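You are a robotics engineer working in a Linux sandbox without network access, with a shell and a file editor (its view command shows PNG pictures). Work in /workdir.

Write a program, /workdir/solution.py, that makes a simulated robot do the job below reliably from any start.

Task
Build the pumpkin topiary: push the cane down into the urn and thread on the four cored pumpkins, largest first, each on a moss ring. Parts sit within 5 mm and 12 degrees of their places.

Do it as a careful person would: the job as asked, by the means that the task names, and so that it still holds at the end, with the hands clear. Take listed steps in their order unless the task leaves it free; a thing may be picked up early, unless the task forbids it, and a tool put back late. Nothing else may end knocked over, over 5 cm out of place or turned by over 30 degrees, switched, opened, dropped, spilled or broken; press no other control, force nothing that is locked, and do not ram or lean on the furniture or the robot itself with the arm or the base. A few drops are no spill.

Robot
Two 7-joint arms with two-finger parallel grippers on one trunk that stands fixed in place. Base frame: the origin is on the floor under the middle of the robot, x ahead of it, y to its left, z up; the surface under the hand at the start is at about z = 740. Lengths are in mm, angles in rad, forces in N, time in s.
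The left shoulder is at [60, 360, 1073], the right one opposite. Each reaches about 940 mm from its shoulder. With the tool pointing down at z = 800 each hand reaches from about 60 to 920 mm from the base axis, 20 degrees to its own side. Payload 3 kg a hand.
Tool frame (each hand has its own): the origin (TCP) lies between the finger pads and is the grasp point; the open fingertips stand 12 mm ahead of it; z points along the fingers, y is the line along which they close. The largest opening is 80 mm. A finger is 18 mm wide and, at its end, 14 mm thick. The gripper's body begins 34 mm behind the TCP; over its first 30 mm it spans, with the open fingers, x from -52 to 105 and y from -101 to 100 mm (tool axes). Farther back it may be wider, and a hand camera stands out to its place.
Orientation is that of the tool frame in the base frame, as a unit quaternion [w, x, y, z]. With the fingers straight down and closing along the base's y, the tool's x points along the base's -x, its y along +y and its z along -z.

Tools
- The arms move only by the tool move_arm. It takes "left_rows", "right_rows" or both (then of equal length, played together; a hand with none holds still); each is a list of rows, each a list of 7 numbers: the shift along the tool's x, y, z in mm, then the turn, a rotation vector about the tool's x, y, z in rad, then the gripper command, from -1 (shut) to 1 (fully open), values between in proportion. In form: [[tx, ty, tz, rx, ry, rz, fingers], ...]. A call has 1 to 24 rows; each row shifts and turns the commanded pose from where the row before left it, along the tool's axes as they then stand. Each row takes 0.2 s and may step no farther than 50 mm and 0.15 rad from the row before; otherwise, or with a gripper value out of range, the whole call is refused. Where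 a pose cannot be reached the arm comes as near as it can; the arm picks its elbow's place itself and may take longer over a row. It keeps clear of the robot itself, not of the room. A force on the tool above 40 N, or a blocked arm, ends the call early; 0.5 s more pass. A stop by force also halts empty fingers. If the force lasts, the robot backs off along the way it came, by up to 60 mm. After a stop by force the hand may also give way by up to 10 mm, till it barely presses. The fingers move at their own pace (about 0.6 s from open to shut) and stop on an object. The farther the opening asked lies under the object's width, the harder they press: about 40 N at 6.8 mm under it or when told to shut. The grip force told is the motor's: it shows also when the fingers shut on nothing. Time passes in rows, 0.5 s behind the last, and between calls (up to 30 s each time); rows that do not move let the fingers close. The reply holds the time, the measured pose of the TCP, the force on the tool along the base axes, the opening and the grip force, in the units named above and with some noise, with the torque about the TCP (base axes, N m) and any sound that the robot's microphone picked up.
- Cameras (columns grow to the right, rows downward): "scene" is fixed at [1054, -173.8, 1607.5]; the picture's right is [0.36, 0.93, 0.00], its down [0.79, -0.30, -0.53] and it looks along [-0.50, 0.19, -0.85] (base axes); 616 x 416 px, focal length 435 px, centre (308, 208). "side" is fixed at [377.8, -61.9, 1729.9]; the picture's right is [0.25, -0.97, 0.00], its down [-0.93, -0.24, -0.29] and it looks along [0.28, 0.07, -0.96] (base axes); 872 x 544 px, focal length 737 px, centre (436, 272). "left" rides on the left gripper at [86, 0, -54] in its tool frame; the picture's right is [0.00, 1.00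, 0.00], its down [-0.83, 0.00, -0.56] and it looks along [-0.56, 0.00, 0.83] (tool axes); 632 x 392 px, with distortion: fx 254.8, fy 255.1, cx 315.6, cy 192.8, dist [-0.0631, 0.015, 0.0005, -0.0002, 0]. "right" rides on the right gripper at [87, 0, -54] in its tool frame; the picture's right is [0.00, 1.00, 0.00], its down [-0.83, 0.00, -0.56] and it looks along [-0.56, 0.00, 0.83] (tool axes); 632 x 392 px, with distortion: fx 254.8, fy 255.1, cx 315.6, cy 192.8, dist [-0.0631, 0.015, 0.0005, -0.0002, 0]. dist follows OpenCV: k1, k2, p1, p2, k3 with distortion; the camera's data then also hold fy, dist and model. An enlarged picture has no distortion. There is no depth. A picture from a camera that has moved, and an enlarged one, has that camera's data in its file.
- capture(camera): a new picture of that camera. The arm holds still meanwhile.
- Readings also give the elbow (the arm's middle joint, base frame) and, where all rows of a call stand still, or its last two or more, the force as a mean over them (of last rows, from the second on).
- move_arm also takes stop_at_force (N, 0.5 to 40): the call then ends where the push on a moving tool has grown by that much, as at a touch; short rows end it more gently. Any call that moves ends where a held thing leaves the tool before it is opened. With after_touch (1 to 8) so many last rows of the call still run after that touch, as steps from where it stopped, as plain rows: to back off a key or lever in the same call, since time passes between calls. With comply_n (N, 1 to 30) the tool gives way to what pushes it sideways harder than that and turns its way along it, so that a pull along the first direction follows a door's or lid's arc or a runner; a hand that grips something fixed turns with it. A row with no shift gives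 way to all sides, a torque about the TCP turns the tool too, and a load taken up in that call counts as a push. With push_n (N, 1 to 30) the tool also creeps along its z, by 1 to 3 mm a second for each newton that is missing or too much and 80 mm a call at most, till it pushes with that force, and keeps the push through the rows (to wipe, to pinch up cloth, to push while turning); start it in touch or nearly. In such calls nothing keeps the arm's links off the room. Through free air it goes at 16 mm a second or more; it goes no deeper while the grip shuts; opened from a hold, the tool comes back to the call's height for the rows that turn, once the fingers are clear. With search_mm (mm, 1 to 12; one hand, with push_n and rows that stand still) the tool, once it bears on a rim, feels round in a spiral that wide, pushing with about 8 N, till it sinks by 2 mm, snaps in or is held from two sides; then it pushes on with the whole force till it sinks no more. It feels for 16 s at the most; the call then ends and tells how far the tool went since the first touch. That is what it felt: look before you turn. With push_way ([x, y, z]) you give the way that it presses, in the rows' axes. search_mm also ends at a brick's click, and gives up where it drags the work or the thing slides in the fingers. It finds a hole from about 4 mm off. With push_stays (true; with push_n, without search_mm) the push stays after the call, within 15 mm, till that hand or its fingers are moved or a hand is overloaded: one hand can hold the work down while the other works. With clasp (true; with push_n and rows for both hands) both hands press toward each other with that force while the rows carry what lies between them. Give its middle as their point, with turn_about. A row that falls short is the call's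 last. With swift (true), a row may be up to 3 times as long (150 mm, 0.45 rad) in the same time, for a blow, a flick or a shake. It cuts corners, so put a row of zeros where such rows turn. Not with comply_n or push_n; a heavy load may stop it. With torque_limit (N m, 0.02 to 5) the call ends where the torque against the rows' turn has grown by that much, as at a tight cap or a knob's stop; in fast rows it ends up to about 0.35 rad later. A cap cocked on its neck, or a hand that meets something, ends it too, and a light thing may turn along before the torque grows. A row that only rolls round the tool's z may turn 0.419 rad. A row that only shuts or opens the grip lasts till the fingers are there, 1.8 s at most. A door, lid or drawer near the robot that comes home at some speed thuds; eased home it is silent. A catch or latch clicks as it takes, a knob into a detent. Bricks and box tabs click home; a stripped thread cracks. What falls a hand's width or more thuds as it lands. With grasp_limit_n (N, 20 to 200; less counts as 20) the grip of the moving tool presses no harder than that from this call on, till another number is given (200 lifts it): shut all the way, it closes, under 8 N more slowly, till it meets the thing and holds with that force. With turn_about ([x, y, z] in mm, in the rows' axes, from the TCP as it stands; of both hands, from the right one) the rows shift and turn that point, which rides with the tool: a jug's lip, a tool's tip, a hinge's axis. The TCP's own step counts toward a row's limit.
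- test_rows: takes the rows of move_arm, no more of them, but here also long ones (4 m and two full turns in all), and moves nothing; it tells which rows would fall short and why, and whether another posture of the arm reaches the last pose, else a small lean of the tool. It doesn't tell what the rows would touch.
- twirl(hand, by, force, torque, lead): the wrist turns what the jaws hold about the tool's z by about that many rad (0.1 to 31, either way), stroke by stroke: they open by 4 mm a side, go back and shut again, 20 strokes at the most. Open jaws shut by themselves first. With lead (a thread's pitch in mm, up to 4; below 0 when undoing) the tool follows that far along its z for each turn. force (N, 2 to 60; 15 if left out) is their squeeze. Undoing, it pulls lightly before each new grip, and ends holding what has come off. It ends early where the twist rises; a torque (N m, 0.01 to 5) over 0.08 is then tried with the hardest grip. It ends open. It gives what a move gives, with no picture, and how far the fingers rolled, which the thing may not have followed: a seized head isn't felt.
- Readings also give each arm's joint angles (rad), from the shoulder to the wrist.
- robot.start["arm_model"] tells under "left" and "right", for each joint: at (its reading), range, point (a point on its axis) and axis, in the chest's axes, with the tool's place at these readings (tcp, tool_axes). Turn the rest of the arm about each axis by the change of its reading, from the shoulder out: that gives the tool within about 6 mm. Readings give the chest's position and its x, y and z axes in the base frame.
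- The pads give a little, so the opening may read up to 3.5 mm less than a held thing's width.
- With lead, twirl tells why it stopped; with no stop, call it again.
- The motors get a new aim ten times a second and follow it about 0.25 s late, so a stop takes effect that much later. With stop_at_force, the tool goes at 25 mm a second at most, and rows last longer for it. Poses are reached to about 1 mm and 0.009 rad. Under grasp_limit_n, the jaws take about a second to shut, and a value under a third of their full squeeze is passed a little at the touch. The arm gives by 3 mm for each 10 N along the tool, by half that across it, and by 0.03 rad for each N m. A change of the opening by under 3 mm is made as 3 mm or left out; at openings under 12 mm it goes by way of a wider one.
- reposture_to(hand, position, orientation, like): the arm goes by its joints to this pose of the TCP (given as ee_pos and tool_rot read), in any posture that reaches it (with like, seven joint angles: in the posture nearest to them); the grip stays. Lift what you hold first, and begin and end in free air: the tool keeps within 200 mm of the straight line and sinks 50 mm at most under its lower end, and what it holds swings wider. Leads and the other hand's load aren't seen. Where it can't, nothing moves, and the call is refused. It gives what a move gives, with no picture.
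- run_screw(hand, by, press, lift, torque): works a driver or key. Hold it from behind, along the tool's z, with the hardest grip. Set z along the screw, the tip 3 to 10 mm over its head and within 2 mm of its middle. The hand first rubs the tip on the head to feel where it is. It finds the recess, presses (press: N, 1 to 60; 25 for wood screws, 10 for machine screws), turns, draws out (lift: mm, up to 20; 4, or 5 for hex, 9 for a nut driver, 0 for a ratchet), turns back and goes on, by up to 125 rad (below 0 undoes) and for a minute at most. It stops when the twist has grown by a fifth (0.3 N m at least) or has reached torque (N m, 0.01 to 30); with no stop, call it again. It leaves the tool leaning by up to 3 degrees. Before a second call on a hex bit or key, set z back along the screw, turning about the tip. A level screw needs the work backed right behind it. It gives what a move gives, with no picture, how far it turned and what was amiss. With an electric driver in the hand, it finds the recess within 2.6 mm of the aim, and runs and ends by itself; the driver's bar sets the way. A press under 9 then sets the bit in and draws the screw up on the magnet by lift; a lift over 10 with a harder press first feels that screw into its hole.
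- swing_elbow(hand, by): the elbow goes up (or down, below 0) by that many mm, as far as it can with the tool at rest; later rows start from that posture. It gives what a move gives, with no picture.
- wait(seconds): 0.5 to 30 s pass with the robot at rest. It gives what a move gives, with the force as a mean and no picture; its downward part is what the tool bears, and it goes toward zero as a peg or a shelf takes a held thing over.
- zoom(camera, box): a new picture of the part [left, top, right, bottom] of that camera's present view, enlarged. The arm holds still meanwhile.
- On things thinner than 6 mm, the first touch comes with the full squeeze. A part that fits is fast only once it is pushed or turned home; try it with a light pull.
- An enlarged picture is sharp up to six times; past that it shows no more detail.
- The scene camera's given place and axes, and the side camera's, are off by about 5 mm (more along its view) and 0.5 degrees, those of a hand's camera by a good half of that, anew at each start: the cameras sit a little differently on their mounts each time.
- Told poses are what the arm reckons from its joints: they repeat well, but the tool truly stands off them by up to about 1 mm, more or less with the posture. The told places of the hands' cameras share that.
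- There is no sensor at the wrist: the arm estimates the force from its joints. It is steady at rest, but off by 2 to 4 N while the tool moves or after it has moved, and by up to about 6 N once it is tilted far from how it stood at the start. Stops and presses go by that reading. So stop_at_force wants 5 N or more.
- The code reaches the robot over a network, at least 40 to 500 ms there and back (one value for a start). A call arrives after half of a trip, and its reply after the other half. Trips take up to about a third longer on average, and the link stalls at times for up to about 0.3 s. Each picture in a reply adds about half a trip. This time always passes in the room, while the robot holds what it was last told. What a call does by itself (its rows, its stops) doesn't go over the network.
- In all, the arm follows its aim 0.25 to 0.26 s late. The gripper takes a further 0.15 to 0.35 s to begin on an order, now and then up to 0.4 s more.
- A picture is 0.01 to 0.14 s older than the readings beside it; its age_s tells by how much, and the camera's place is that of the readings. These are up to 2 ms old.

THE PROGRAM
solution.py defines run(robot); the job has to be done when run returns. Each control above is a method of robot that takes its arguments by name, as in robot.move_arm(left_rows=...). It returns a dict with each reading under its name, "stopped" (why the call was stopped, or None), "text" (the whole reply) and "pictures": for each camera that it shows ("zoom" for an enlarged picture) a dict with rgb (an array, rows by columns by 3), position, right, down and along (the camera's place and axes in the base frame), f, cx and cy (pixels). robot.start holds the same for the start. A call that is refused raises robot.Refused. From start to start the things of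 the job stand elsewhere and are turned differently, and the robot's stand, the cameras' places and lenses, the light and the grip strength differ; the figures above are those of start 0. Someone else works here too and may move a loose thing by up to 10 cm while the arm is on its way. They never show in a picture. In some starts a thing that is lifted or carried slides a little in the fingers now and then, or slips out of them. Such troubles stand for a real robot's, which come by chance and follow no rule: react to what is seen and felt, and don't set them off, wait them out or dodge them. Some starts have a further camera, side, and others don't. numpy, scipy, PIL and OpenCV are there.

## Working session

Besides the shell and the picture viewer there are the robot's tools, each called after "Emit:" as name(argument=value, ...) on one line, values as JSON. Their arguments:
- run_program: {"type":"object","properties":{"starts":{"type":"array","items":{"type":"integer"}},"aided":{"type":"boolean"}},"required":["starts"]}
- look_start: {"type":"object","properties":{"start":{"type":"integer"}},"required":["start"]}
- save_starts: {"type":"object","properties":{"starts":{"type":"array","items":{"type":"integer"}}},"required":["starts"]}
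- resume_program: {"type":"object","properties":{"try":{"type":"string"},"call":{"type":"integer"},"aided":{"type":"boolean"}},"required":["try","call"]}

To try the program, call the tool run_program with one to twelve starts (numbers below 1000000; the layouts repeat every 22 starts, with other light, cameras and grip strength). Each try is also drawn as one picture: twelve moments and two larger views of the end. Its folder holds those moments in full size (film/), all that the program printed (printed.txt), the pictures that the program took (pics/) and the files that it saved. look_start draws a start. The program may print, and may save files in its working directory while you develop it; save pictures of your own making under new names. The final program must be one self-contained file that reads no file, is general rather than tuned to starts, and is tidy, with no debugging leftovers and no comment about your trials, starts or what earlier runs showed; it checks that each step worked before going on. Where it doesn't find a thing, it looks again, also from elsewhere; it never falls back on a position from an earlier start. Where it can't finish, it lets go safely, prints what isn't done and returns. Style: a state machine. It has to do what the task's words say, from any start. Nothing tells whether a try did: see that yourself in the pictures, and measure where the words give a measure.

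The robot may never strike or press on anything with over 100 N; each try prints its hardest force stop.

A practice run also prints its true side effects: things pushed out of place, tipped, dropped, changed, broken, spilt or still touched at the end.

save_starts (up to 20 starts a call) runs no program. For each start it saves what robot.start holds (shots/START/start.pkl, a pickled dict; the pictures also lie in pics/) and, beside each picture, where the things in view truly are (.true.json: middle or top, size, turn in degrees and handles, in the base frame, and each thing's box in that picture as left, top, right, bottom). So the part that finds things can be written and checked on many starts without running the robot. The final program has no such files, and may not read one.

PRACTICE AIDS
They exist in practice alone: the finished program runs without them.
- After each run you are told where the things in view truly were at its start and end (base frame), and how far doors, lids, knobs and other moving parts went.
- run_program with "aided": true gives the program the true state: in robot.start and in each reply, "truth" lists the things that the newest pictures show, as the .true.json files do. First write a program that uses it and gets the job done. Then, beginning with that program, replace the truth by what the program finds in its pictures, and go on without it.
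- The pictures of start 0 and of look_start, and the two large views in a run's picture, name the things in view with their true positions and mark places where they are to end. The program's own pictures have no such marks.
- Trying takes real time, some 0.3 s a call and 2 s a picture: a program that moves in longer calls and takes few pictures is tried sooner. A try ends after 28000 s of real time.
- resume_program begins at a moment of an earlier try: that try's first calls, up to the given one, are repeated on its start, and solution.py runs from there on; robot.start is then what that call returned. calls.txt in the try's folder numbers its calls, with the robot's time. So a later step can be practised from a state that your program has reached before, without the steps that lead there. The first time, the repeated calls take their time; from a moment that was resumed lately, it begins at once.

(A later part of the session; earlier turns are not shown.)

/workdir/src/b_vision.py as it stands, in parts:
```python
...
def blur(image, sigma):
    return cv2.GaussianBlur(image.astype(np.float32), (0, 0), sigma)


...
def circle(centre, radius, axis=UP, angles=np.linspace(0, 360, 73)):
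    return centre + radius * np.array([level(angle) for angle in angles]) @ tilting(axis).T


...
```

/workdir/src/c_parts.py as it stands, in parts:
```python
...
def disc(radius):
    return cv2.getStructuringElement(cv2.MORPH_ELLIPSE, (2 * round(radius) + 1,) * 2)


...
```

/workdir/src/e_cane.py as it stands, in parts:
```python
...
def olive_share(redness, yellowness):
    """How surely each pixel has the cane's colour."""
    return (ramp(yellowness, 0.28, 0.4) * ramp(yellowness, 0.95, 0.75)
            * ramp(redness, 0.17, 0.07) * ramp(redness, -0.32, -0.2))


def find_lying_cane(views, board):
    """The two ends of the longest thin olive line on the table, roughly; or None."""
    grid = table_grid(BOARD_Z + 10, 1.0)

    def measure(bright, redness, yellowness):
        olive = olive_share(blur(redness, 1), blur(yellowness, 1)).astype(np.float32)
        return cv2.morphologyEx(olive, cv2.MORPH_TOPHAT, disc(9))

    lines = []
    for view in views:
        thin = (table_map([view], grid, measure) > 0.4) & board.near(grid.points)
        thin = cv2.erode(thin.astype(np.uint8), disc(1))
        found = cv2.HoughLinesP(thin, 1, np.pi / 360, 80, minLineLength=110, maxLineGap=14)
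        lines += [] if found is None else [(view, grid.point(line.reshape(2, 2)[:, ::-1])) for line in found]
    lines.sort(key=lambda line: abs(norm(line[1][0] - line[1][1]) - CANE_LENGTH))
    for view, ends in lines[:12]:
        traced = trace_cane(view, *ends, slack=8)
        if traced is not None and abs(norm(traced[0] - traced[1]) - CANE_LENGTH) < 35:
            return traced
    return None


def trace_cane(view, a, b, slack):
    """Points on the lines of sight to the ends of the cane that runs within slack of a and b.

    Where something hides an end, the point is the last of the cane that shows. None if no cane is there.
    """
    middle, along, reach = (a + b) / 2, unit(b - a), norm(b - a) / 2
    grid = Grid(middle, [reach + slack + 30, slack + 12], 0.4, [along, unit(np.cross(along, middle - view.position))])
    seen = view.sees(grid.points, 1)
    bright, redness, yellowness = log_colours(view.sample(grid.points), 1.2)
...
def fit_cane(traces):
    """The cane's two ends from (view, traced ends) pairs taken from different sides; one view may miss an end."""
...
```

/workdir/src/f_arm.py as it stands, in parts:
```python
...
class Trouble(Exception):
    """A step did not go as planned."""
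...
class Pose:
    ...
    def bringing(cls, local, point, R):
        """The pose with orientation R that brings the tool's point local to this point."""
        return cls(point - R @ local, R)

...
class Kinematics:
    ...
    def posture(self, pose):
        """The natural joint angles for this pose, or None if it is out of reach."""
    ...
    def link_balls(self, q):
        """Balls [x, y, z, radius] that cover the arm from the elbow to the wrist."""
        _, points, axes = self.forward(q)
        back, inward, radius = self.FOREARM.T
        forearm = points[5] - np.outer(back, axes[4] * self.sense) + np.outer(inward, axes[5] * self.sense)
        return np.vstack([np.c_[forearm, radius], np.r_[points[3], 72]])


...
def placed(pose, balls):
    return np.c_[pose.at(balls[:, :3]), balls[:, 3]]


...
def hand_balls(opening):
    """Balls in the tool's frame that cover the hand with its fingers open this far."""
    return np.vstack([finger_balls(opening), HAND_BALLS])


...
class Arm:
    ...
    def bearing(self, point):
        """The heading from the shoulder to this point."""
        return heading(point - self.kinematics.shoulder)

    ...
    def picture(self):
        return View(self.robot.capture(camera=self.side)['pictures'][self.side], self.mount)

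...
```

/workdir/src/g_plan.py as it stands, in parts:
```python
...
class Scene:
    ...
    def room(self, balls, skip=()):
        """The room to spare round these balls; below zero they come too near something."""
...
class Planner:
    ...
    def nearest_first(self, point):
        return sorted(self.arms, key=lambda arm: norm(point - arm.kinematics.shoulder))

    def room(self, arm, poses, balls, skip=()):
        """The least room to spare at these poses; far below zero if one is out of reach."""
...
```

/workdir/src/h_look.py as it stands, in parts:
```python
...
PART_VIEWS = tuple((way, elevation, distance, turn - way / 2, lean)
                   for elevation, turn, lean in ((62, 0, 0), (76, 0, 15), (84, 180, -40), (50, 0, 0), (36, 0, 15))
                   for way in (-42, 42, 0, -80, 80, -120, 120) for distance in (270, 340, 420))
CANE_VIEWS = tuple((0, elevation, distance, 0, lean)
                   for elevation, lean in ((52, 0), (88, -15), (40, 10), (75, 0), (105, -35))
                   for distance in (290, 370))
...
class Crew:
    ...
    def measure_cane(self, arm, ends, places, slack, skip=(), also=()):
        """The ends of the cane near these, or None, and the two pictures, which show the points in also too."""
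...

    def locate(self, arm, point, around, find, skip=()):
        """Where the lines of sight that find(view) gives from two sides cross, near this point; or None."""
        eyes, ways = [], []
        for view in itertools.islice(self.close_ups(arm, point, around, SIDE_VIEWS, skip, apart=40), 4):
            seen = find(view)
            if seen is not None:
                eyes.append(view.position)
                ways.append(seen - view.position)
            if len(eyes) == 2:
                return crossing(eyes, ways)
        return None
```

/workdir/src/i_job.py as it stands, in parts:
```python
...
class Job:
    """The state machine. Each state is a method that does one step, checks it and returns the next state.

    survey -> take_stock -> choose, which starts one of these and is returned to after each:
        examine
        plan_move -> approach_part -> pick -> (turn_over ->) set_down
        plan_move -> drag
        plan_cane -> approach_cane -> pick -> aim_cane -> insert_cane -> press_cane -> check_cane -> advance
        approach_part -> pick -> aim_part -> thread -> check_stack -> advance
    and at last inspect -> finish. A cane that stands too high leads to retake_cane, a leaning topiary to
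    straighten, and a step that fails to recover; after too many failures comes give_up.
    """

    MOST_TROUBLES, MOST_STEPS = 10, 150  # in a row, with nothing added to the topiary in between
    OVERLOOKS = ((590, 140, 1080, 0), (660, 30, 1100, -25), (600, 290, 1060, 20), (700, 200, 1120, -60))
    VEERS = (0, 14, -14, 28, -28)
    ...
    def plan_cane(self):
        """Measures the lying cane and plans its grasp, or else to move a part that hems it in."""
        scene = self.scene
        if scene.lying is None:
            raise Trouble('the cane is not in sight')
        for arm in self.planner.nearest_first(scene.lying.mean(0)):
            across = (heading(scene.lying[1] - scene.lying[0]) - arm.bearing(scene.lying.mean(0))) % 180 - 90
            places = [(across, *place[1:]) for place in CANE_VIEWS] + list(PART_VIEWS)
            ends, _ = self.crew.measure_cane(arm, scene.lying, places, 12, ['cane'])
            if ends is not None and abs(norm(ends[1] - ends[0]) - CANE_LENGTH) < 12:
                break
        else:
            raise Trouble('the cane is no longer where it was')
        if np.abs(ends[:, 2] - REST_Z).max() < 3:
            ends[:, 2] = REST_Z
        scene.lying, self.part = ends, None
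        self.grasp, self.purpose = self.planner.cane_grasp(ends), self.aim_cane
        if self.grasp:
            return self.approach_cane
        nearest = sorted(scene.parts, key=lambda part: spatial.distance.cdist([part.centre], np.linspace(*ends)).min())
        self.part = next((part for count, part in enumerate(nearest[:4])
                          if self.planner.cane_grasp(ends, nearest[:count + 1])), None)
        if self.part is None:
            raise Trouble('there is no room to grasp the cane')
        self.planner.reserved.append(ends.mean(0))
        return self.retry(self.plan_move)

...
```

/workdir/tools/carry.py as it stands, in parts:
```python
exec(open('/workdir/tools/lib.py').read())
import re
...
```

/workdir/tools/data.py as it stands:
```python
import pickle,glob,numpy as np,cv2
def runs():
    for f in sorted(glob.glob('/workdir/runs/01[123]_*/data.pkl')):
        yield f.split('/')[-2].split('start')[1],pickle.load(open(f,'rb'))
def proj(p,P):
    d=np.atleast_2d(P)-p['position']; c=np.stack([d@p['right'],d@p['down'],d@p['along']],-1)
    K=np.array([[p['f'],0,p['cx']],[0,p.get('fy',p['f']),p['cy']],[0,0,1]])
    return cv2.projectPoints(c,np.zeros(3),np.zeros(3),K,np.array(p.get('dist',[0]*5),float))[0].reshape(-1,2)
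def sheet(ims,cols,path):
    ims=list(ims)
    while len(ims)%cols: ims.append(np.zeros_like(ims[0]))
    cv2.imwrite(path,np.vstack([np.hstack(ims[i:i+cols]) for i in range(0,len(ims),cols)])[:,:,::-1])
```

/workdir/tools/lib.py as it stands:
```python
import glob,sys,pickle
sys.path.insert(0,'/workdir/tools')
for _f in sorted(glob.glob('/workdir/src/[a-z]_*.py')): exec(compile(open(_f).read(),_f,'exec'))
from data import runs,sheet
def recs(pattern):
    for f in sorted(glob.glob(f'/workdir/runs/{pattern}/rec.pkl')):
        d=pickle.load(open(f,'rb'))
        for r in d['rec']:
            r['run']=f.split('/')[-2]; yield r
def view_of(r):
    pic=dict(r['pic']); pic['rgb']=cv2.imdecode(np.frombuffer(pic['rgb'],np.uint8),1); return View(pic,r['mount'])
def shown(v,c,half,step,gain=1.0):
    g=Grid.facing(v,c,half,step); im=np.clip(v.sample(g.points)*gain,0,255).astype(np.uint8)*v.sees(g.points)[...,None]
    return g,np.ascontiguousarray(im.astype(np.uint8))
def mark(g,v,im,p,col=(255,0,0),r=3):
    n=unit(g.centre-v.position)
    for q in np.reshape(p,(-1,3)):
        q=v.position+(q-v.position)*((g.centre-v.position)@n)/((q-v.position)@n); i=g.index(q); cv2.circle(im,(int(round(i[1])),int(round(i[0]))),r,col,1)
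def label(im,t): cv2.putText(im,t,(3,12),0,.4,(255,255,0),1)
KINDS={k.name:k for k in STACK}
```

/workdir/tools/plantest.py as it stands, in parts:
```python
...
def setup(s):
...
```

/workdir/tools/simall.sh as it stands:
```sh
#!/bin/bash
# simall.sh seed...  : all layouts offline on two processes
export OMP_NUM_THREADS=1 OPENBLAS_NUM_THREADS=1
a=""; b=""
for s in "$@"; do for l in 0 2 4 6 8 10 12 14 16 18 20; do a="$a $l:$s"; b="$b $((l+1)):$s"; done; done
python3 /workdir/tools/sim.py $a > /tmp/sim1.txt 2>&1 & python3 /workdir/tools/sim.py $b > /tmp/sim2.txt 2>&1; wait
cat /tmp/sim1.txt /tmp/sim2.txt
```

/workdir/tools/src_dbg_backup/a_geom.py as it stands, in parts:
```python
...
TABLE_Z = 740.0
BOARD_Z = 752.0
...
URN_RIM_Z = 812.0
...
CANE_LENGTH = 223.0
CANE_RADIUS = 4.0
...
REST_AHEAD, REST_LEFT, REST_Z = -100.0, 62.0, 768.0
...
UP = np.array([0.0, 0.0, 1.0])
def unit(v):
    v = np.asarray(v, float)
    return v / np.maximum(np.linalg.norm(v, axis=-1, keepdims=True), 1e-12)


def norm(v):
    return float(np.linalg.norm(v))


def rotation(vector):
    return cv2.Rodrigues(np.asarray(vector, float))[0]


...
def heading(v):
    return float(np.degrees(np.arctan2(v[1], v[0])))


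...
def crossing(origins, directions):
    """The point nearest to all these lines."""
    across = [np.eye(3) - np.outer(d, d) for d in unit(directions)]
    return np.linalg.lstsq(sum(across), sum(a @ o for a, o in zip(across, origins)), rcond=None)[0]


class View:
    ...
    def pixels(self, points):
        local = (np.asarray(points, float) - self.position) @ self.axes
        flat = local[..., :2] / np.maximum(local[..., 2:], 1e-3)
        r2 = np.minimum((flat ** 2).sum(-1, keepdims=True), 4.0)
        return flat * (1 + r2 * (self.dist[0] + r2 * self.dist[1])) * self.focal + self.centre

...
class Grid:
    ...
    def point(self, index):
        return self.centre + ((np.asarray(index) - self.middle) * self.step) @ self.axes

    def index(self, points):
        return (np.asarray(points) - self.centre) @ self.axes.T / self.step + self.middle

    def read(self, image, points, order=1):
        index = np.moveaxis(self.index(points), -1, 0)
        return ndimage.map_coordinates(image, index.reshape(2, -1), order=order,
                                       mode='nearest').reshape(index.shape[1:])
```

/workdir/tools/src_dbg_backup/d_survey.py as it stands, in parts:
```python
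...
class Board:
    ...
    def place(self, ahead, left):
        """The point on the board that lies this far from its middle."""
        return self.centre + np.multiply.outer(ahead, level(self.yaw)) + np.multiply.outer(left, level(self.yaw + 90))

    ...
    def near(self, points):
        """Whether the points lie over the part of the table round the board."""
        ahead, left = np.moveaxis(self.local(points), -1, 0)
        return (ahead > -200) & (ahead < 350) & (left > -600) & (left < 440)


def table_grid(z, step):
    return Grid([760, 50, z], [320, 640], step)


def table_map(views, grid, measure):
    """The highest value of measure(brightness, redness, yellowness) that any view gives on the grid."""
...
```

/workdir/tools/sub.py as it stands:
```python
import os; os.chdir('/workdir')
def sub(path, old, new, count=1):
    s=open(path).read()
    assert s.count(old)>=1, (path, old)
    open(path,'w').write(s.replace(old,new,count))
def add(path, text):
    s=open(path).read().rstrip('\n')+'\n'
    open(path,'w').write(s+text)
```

```bash
cd /workdir; for s in 245 250 274; do echo == $s; sed -n '/^DROP/,/insert_cane/p' runs/027_start$s/log.txt | grep -v "choose\|examine\|recover" | sed "s/(\[('mo.*)\], /PARTS /" | cut -c1-150 | head -12; done; cat > /tmp/v.py <<'EOF'
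exec(open('/workdir/tools/lib.py').read())
np.set_printoptions(precision=0,suppress=True,linewidth=200)
ims=[]
def put(r,v,ends):
    im=v.picture['rgb'].copy()
    if ends is not None:
        for p in v.pixels(ends): cv2.circle(im,tuple(p.astype(int).tolist()),6,(255,0,0),1)
    im=cv2.resize(im,(420,int(420*im.shape[0]/im.shape[1]))); im=cv2.copyMakeBorder(im[:262],0,max(0,262-im.shape[0]),0,0,0)
    label(im,f"{r['n']} {r['side']} {v.position}"); ims.append(im)
R=[r for r in recs('027_start250') if r['n']>120]
for r in [r for r in R if r['state']=='take_stock' and 'picture' in r['caller']][:2]+[r for r in R if r['state']=='plan_cane'][2:6]: put(r,view_of(r),r['lying'])
R=[r for r in recs('027_start274') if r['n']>120]
for r in [r for r in R if r['state']=='take_stock' and 'picture' in r['caller']][:3]: put(r,view_of(r),r['lying'])
while len(ims)%3: ims.append(0*ims[0])
cv2.imwrite('view/t.png',np.vstack([np.hstack(ims[i:i+3]) for i in range(0,min(len(ims),9),3)])[...,::-1])
EOF
python3 /tmp/v.py
```

```text
== 245
DROP at 7 16 [685.5 147.9 903. ] [-1.   0.1  0.1]
138 take_stock t=258 cpu=5.5 (PARTS ([[801.4, 104.6, 762. ],       [586.3, 124.1, 762.1]])), ['0.97@1.2', '0.97@0.6'])
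155 plan_cane TROUBLE there is no room to grasp the cane [] 
160 take_stock t=299 cpu=5.6 (PARTS ([[801.3, 101.2, 761.3],       [588. , 118.7, 763.3]])), ['0.97@0.9', '0.64@0.7'])
197 plan_cane TROUBLE there is no room to grasp the cane [] 
201 take_stock t=367 cpu=6.6 (PARTS ([[806.2, 101.9, 760.6],       [589.2, 119.9, 762.6]])), ['0.96@0.7', '0.97@0.3'])
218 plan_cane TROUBLE there is no room to grasp the cane [] 
223 take_stock t=407 cpu=5.5 (PARTS ([[799.6, 105.8, 762.1],       [586.1, 125.3, 762.5]])), ['0.96@0.8', '0.97@0.8'])
254 plan_cane t=444 cpu=0.5 [[806.4 103.8 756.2] [587.3 123.8 756.6]]
258 approach_cane t=454 cpu=0.1 (None, 'left', 'lean', -90, 'held', ([-18. ,   0. ,   9.6]), 'yaw', -5)
262 pick t=466 cpu=0.0 (6.5, ([-17.2,  -0. ,   9.8]), ([57.3,  0.1,  0.3]), 'foot', ([806.5, 103.9, 835.2]))
271 aim_cane t=490 cpu=0.7 (6.5, ([-16.8,  -1.3,   9. ]), ([57.3, -0.5,  0.3]), 'foot', ([781.7, 185.3, 819.9]))
== 250
DROP at 8 16 [698.7  79.3 902.3] [-1.   0.   0.2]
128 take_stock t=186 cpu=6.6 (PARTS ([[583.8,  67.4, 761.8],       [839.7,  77.6, 762.1]])), ['0.87@0.8', '0.89@0.3'])
177 plan_cane TROUBLE the cane is no longer where it was [] 
189 take_stock t=293 cpu=5.8 (PARTS ([[643.2,  78. , 762.8],       [862. , 131.4, 764. ]])), ['0.83@1.3', '0.83@0.7'])
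231 plan_cane TROUBLE the cane is no longer where it was [] 
240 take_stock t=372 cpu=6.1 (PARTS ([[588.7,  64.8, 759.8],       [818. , 123.9, 762.2]])), ['0.88@1.2', '0.89@0.9'])
258 plan_cane TROUBLE the cane is no longer where it was [] 
272 take_stock t=423 cpu=5.2 (PARTS ([[637.1,  72.1, 763. ],       [867. ,  98.2, 762.2]])), ['0.87@1.3', '0.87@0.4'])
291 plan_cane TROUBLE the cane is no longer where it was [] 
307 take_stock t=472 cpu=6.6 (PARTS ([[839.5,  45.4, 762.2],       [586.3,  71. , 761.4]])), ['0.86@0.7', '0.89@1.1'])
325 plan_cane TROUBLE the cane is no longer where it was [] 
338 take_stock t=520 cpu=5.4 (PARTS ([[860.3,  -8.9, 763.3],       [643.5,  57.8, 764.1]])), ['0.83@1.3', '0.83@0.6'])
== 274
DROP at 10 20 [661.1 101.4 911.4] [-1.  -0.1  0.2]
135 take_stock t=224 cpu=6.7 (PARTS None), ['0.97@0.6', '0.97@0.6'])
166 plan_cane TROUBLE the cane is not in sight [] 
166 take_stock t=272 cpu=5.5 (PARTS None), ['0.98@0.7', '0.98@0.6'])
201 plan_cane TROUBLE the cane is not in sight [] 
201 take_stock t=328 cpu=6.2 (PARTS ([[461.3,  68.9, 759.7],       [678.3,  80.9, 760.7]])), ['0.97@0.7', '0.97@0.3'])
218 plan_cane t=347 cpu=0.5 [[457.2  66.5 755.5] [678.5  77.6 755. ]]
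223 approach_cane t=354 cpu=0.1 (None, 'left', 'lean', -90, 'held', ([-36.,   0.,   2.]), 'yaw', 3)
226 pick t=363 cpu=0.0 (6.5, ([-36.5,   0. ,   1.9]), ([57.3, -0. ,  0.2]), 'foot', ([679.2,  77.9, 836.1]))
233 aim_cane t=388 cpu=0.5 (6.5, ([-35.6,  -0.1,   2.1]), ([57.3,  0.2,  1.3]), 'foot', ([738.6,  90.3, 820.5]))
242 insert_cane t=391 cpu=0.0 [-3.0, -0.6, 1.7]
```

View /workdir/view/t.png

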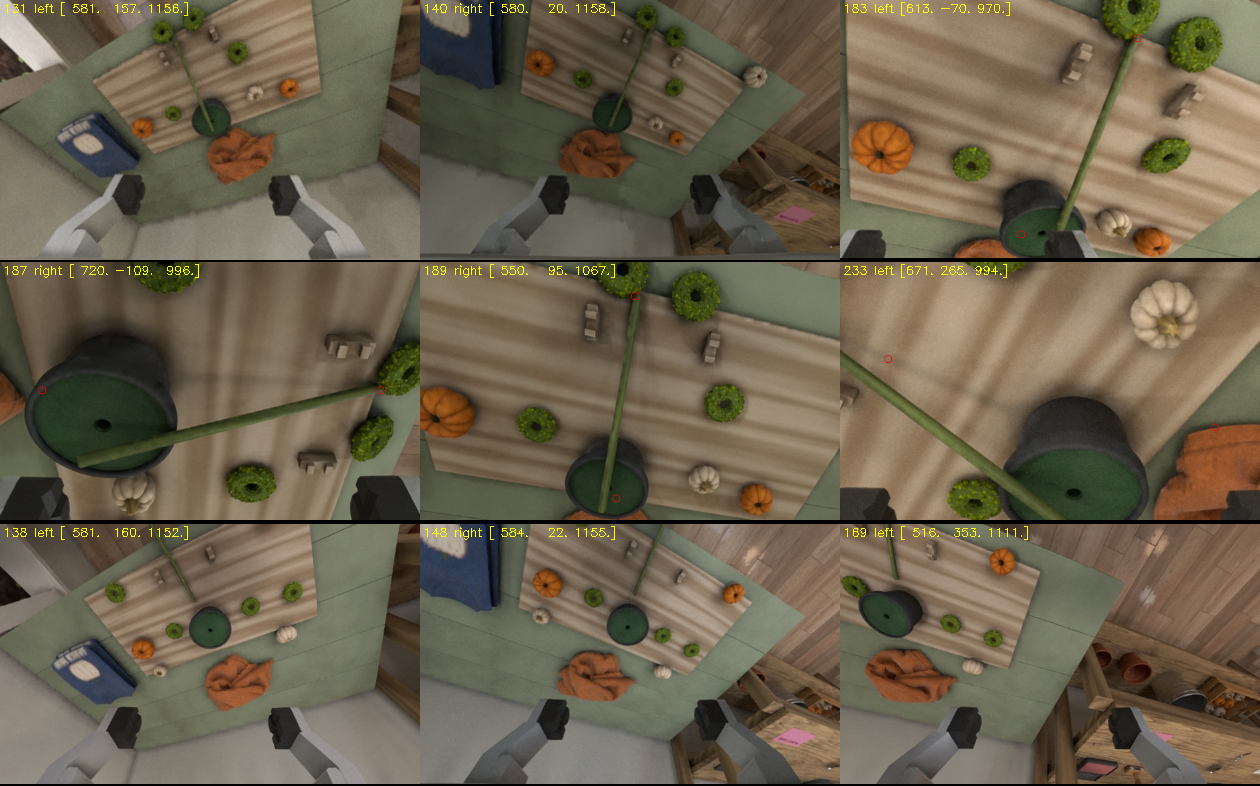

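```bash
cd /workdir && cat > /tmp/e1.py <<'EOF'
exec(open('/workdir/tools/sub.py').read())
s=open('src/e_cane.py').read(); a=s.index('def find_lying_cane'); b=s.index('def trace_cane')
open('src/e_cane.py','w').write(s[:a]+'''def sighted_cane(view, board):
    """The two ends of a thin olive line of about the cane's length, taken to lie level; or None."""
    grid = table_grid(BOARD_Z + 10, 1.0)

    def measure(_, redness, yellowness):
        olive = olive_share(blur(redness, 1), blur(yellowness, 1)).astype(np.float32)
        return cv2.morphologyEx(olive, cv2.MORPH_TOPHAT, disc(9))

    thin = (table_map([view], grid, measure) > 0.4) & board.near(grid.points)
    thin = cv2.erode(thin.astype(np.uint8), disc(1))
    found = cv2.HoughLinesP(thin, 1, np.pi / 360, 80, minLineLength=110, maxLineGap=14)
    lines = [] if found is None else [grid.point(line.reshape(2, 2)[:, ::-1]) for line in found]
    traces = (trace_cane(view, *ends, slack=8) for ends in sorted(lines, key=length_miss)[:8])
    return min((ends for ends in traces if ends is not None and length_miss(ends) < 60), key=length_miss, default=None)


def length_miss(ends):
    return abs(norm(ends[1] - ends[0]) - CANE_LENGTH)


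def find_lying_cane(views, board):
    """The two ends of the loose cane, roughly, from two pictures; or None."""
    first, second = (sighted_cane(view, board) for view in views)
    if first is not None and second is not None:
        eyes = np.array([view.position for view in views])
        second = second if (first[1] - first[0]) @ (second[1] - second[0]) > 0 else second[::-1]
        ends = np.array([crossing(eyes, np.array(pair) - eyes) for pair in zip(first, second)])
        if length_miss(ends) < 20 and TABLE_Z - 15 < ends[:, 2].min() < REST_Z + 20 < ends[:, 2].max():
            return ends
    return min((ends for ends in (first, second) if ends is not None), key=length_miss, default=None)


'''+s[b:])
sub('src/i_job.py', """places, 12, ['cane'])
            if ends is not None and abs(norm(ends[1] - ends[0]) - CANE_LENGTH) < 12:""", """places, 20, ['cane'])
            if ends is not None and length_miss(ends) < 12:""")
EOF
python3 /tmp/e1.py; cat > tools/canetest.py <<'EOF'
exec(open('/workdir/tools/lib.py').read())
np.set_printoptions(precision=0,suppress=True,linewidth=200)
prev=None; n=0; worst=0
for r in recs('02[4567]*'):
    if r['state']!='take_stock' or 'picture' not in r['caller'] or r['stacked']: continue
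    if r['side']=='left': prev=r; continue
    T=[t for t in (r['truth'] or [])+(prev['truth'] or []) if 'cane' in t['name']]
    if T and T[0]['centre'][2]>860: continue
    e=find_lying_cane([view_of(prev),view_of(r)],Board(*r['board'])); n+=1
    d=None if e is None or not T else norm(e.mean(0)-T[0]['centre'])
    if d is None or d>12 or e[:,2].max()>780: print(r['run'],r['n'],None if e is None else e.ravel(),T and T[0]['centre'],d and round(d))
print(n)
EOF
python3 tools/canetest.py; cat > /tmp/c.py <<'EOF'
exec(open('/workdir/tools/plantest.py').read().split("if __name__")[0])
S,P,arms=setup(3); ends=np.array([[806.4,103.8,755.6],[587.3,123.8,755.6]]); S.lying=ends
for arm in arms:
  for top in (unit(ends[1]-ends[0]),unit(ends[0]-ends[1])):
    for shift in (0,18,54,90):
        o=[]
        for roll in (0,12,-12,22,-22,32,-32):
            down=rotation(top*np.radians(roll))@unit(top[2]*top-UP); R=np.c_[top,np.cross(down,top),down]
            pose=Pose.bringing(np.array([0,0,7.]),ends.mean(0)+shift*top,R); hb=hand_balls(17); q=arm.kinematics.posture(pose)
            o.append('%d/%d/%s'%(S.room(placed(pose,hb[:60]),['cane']),S.room(placed(pose,hb[60:]),['cane']),'-' if q is None else int(S.room(arm.kinematics.link_balls(q)))))
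        print(arm.side,top[0].round(),shift,*o)
EOF
python3 /tmp/c.py
```

```text
026_start245 206 [758. 148. 762. 635. 257. 762.] [720.0, 183.0, 756.0] 31
026_start245 337 None [720.0, 183.0, 756.0] None
026_start245 468 [759. 147. 762. 635. 257. 762.] [720.0, 183.0, 756.0] 30
026_start250 169 [737.  -1. 760. 586.  68. 760.] [640.0, 47.0, 756.0] 26
026_start250 199 [757. -10. 762. 555.  81. 763.] [640.0, 47.0, 756.0] 21
026_start257 149 [664.  -2. 751. 550. 164. 799.] [601.0, 90.0, 756.0] 22
026_start257 205 None [585.0, 134.0, 756.0] None
027_start250 140 [791.  67. 836. 582.  69. 751.] [687.0, 68.0, 797.0] 3
027_start250 202 [862. 131. 764. 643.  78. 763.] [687.0, 68.0, 797.0] 82
027_start250 253 [818. 125. 761. 607.  69. 760.] [687.0, 68.0, 797.0] 53
027_start250 286 [842.  30. 765. 622.  66. 763.] [687.0, 68.0, 797.0] 60
027_start250 320 [841.  77. 762. 610.  68. 762.] [687.0, 68.0, 797.0] 52
027_start250 352 [860.  -9. 763. 643.  58. 764.] [687.0, 68.0, 797.0] 85
027_start250 395 [819. 125. 761. 600.  67. 760.] [687.0, 68.0, 797.0] 51
027_start250 424 [803.  35. 762. 578.  73. 762.] [687.0, 68.0, 797.0] 38
027_start250 455 [840.  77. 762. 636.  70. 762.] [687.0, 68.0, 797.0] 62
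027_start250 512 [864. 133. 762. 651.  82. 759.] [687.0, 68.0, 797.0] 89
027_start274 148 [510.  70. 762. 676.  78. 761.] [568.0, 74.0, 756.0] 26
027_start274 178 None [568.0, 74.0, 756.0] None
027_start278 151 [697.  11. 754. 528. 131. 788.] [607.0, 74.0, 756.0] 16
78
left -1.0 0 -2/4/133 -7/4/137 -7/-10/125 -10/-5/131 -10/-19/117 -13/-14/124 -13/-20/110
left -1.0 18 -2/4/140 -7/14/138 -7/-10/133 -10/4/137 -10/-19/126 -13/-14/126 -13/-25/117
left -1.0 54 -2/4/154 -7/15/147 -7/-9/151 -10/4/136 -10/-10/144 -13/-14/125 -13/-17/136
left -1.0 90 -2/25/162 -7/15/149 -7/7/162 -10/4/140 -10/-8/155 -13/-14/129 -13/-17/144
left 1.0 0 -2/4/133 -7/-10/125 -7/1/137 -10/-19/117 -10/-7/131 -13/-20/110 -13/-14/124
left 1.0 18 -2/-10/127 -7/-4/118 -7/-10/126 -10/-2/110 -10/-13/120 -13/-14/101 -13/-14/112
left 1.0 54 -5/-18/117 -7/-9/110 -11/-36/109 -10/-1/99 -15/-45/101 -13/-14/88 -17/-46/93
left 1.0 90 -8/-18/106 -7/-10/108 -15/-36/97 -10/-3/- -19/-47/89 -13/-14/- -22/-52/80
right -1.0 0 -2/4/- -7/4/- -7/-10/112 -10/-5/- -10/-19/103 -13/-14/- -13/-20/96
right -1.0 18 -2/4/128 -7/14/- -7/-10/116 -10/4/- -10/-19/108 -13/-14/- -13/-25/103
right -1.0 54 -2/4/138 -7/15/149 -7/-9/129 -10/4/- -10/-10/124 -13/-14/- -13/-17/113
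right -1.0 90 -2/25/153 -7/15/163 -7/7/147 -10/4/145 -10/-8/137 -13/-14/- -13/-17/125
right 1.0 0 -2/4/- -7/-10/112 -7/1/- -10/-19/103 -10/-7/- -13/-20/96 -13/-14/-
right 1.0 18 -2/-10/- -7/-4/109 -7/-10/- -10/-2/99 -10/-13/- -13/-14/91 -13/-14/-
right 1.0 54 -5/-18/- -7/-9/- -11/-36/- -10/-1/- -15/-45/- -13/-14/85 -17/-46/-
right 1.0 90 -8/-18/- -7/-10/- -15/-36/- -10/-3/- -19/-47/- -13/-14/- -22/-52/-
```

```bash
cd /workdir && cat > /tmp/e1.py <<'EOF'
exec(open('/workdir/tools/sub.py').read())
s=open('src/e_cane.py').read(); a=s.index('def sighted_cane'); b=s.index('def trace_cane')
open('src/e_cane.py','w').write(s[:a]+'''def length_miss(ends):
    return abs(norm(ends[1] - ends[0]) - CANE_LENGTH)


def find_lying_cane(views, board):
    """The two ends of a thin olive line of about the cane's length, taken to lie level; or None."""
    grid = table_grid(BOARD_Z + 10, 1.0)

    def measure(_, redness, yellowness):
        olive = olive_share(blur(redness, 1), blur(yellowness, 1)).astype(np.float32)
        return cv2.morphologyEx(olive, cv2.MORPH_TOPHAT, disc(9))

    traces = []
    for view in views:
        thin = (table_map([view], grid, measure) > 0.4) & board.near(grid.points)
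        thin = cv2.erode(thin.astype(np.uint8), disc(1))
        found = cv2.HoughLinesP(thin, 1, np.pi / 360, 80, minLineLength=100, maxLineGap=14)
        lines = [] if found is None else [grid.point(line.reshape(2, 2)[:, ::-1]) for line in found]
        traces += [trace_cane(view, *ends, slack=8) for ends in sorted(lines, key=length_miss)[:8]]
    return min((ends for ends in traces if ends is not None and length_miss(ends) < 75), key=length_miss, default=None)


'''+s[b:])
s=open('src/i_job.py').read(); a=s.index("        if scene.lying is None:\n            raise Trouble('the cane is not in sight')"); b=s.index("        scene.lying, self.part = ends, None")
open('src/i_job.py','w').write(s[:a]+'''        ends = None if scene.lying is None else self.crew.measure_lying_cane(scene.lying)
        if ends is None:
            raise Trouble('the cane is not in sight')
'''+s[b:])
sub('src/h_look.py', '''    def locate(self, arm''', '''    def measure_lying_cane(self, guess):
        """The ends of the loose cane, or None. Where it is not close to the guess, a wider look gives a better one."""
        for arm, slack in itertools.product(self.planner.nearest_first(guess.mean(0)), (12, 55, 12)):
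            across = (heading(guess[1] - guess[0]) - arm.bearing(guess.mean(0))) % 180 - 90
            places = [(across, *place[1:]) for place in CANE_VIEWS] + list(PART_VIEWS)
            ends, _ = self.measure_cane(arm, guess, places, slack, ['cane'])
            if ends is not None and length_miss(ends) < 12 and slack == 12:
                for z in (REST_Z, BOARD_Z + CANE_RADIUS, TABLE_Z + CANE_RADIUS):
                    ends[:, 2] = z if np.abs(ends[:, 2] - z).max() < 3 else ends[:, 2]
                return ends
            if ends is not None and length_miss(ends) < 100 and TABLE_Z - 10 < ends[:, 2].min() < URN_RIM_Z + 15:
                guess = ends
        return None

    def locate(self, arm''')
EOF
python3 /tmp/e1.py; python3 tools/canetest.py; cat > /tmp/v.py <<'EOF'
exec(open('/workdir/tools/lib.py').read())
np.set_printoptions(precision=0,suppress=True,linewidth=200)
R=[r for r in recs('027_start250') if r['state']=='plan_cane' and r['n']>170]
prev=None
for r in R[:24]:
    v=view_of(r); t=trace_cane(v,*r['lying'],55)
    if t is not None and prev and prev[0]['side']==r['side'] and r['n']-prev[0]['n']<6: print('   ',fit_cane([prev[1],(v,t)]).ravel())
    print(r['n'],r['side'],v.position,None if t is None else round(norm(t[0]-t[1])))
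    if t is not None: prev=(r,(v,t))
EOF
python3 /tmp/v.py
```

```text
026_start245 206 [758. 148. 762. 635. 257. 762.] [720.0, 183.0, 756.0] 31
026_start245 337 [756. 149. 762. 635. 257. 762.] [720.0, 183.0, 756.0] 32
026_start245 468 [759. 147. 762. 635. 257. 762.] [720.0, 183.0, 756.0] 30
026_start250 169 [737.  -1. 760. 586.  68. 760.] [640.0, 47.0, 756.0] 26
026_start250 199 [757. -10. 762. 555.  81. 763.] [640.0, 47.0, 756.0] 21
026_start257 205 None [585.0, 134.0, 756.0] None
027_start250 140 [584.  67. 762. 840.  78. 762.] [687.0, 68.0, 797.0] 43
027_start250 202 [643.  78. 763. 862. 131. 764.] [687.0, 68.0, 797.0] 82
027_start250 253 [607.  69. 760. 818. 125. 761.] [687.0, 68.0, 797.0] 53
027_start250 286 [842.  30. 765. 622.  66. 763.] [687.0, 68.0, 797.0] 60
027_start250 320 [610.  68. 762. 841.  77. 762.] [687.0, 68.0, 797.0] 52
027_start250 352 [860.  -9. 763. 643.  58. 764.] [687.0, 68.0, 797.0] 85
027_start250 395 [600.  67. 760. 819. 125. 761.] [687.0, 68.0, 797.0] 51
027_start250 424 [803.  35. 762. 578.  73. 762.] [687.0, 68.0, 797.0] 38
027_start250 455 [636.  70. 762. 840.  77. 762.] [687.0, 68.0, 797.0] 62
027_start250 512 [651.  82. 759. 864. 133. 762.] [687.0, 68.0, 797.0] 89
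027_start274 148 [510.  70. 762. 676.  78. 761.] [568.0, 74.0, 756.0] 26
027_start274 178 None [568.0, 74.0, 756.0] None
78
179 left [707. 251. 990.] None
181 left [ 713.   82. 1054.] 232
    [583.  69. 754. 789.  67. 840.]
183 left [613. -70. 970.] 211
187 right [ 720. -109.  996.] 232
    [583.  69. 756. 791.  67. 837.]
189 right [ 550.   95. 1067.] 286
233 left [671. 265. 994.] None
235 left [ 591.   -8. 1136.] 227
238 right [ 592.   86. 1068.] None
240 right [ 521. -150. 1013.] 301
261 left [619. 253. 991.] None
263 left [ 700.  104. 1053.] None
266 left [648. -70. 970.] 279
270 right [789. -67. 993.] 213
    [586.  66. 758. 791.  72. 833.]
272 right [ 575.   77. 1005.] 264
294 left [ 791.  368. 1002.] None
296 left [ 556.   65. 1134.] 242
    [609.  69. 765. 786.  67. 839.]
298 left [ 555. -107.  965.] 270
302 right [ 563.   20. 1139.] 239
304 right [546. 171. 924.] None
    [593.  68. 762. 789.  67. 838.]
307 right [ 583. -215. 1013.] 250
328 left [775. 227. 993.] 221
    [790.  67. 839. 579.  70. 752.]
330 left [ 718.   69. 1054.] 231
332 left [581. -55. 970.] None
336 right [ 650. -113.  994.] None
```

```bash
cd /workdir && wc -l src/*.py && awk 'length>120' src/*.py | head
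```

```text
   158 src/a_geom.py
    85 src/b_vision.py
   249 src/c_parts.py
   139 src/d_survey.py
   103 src/e_cane.py
   336 src/f_arm.py
   386 src/g_plan.py
   169 src/h_look.py
   514 src/i_job.py
  2139 total
```

```bash
cd /workdir && time bash tools/simall.sh 0 | grep -v " ok " | head -40
```

```text
real	2m24.022s
user	4m36.072s
sys	0m0.735s
```

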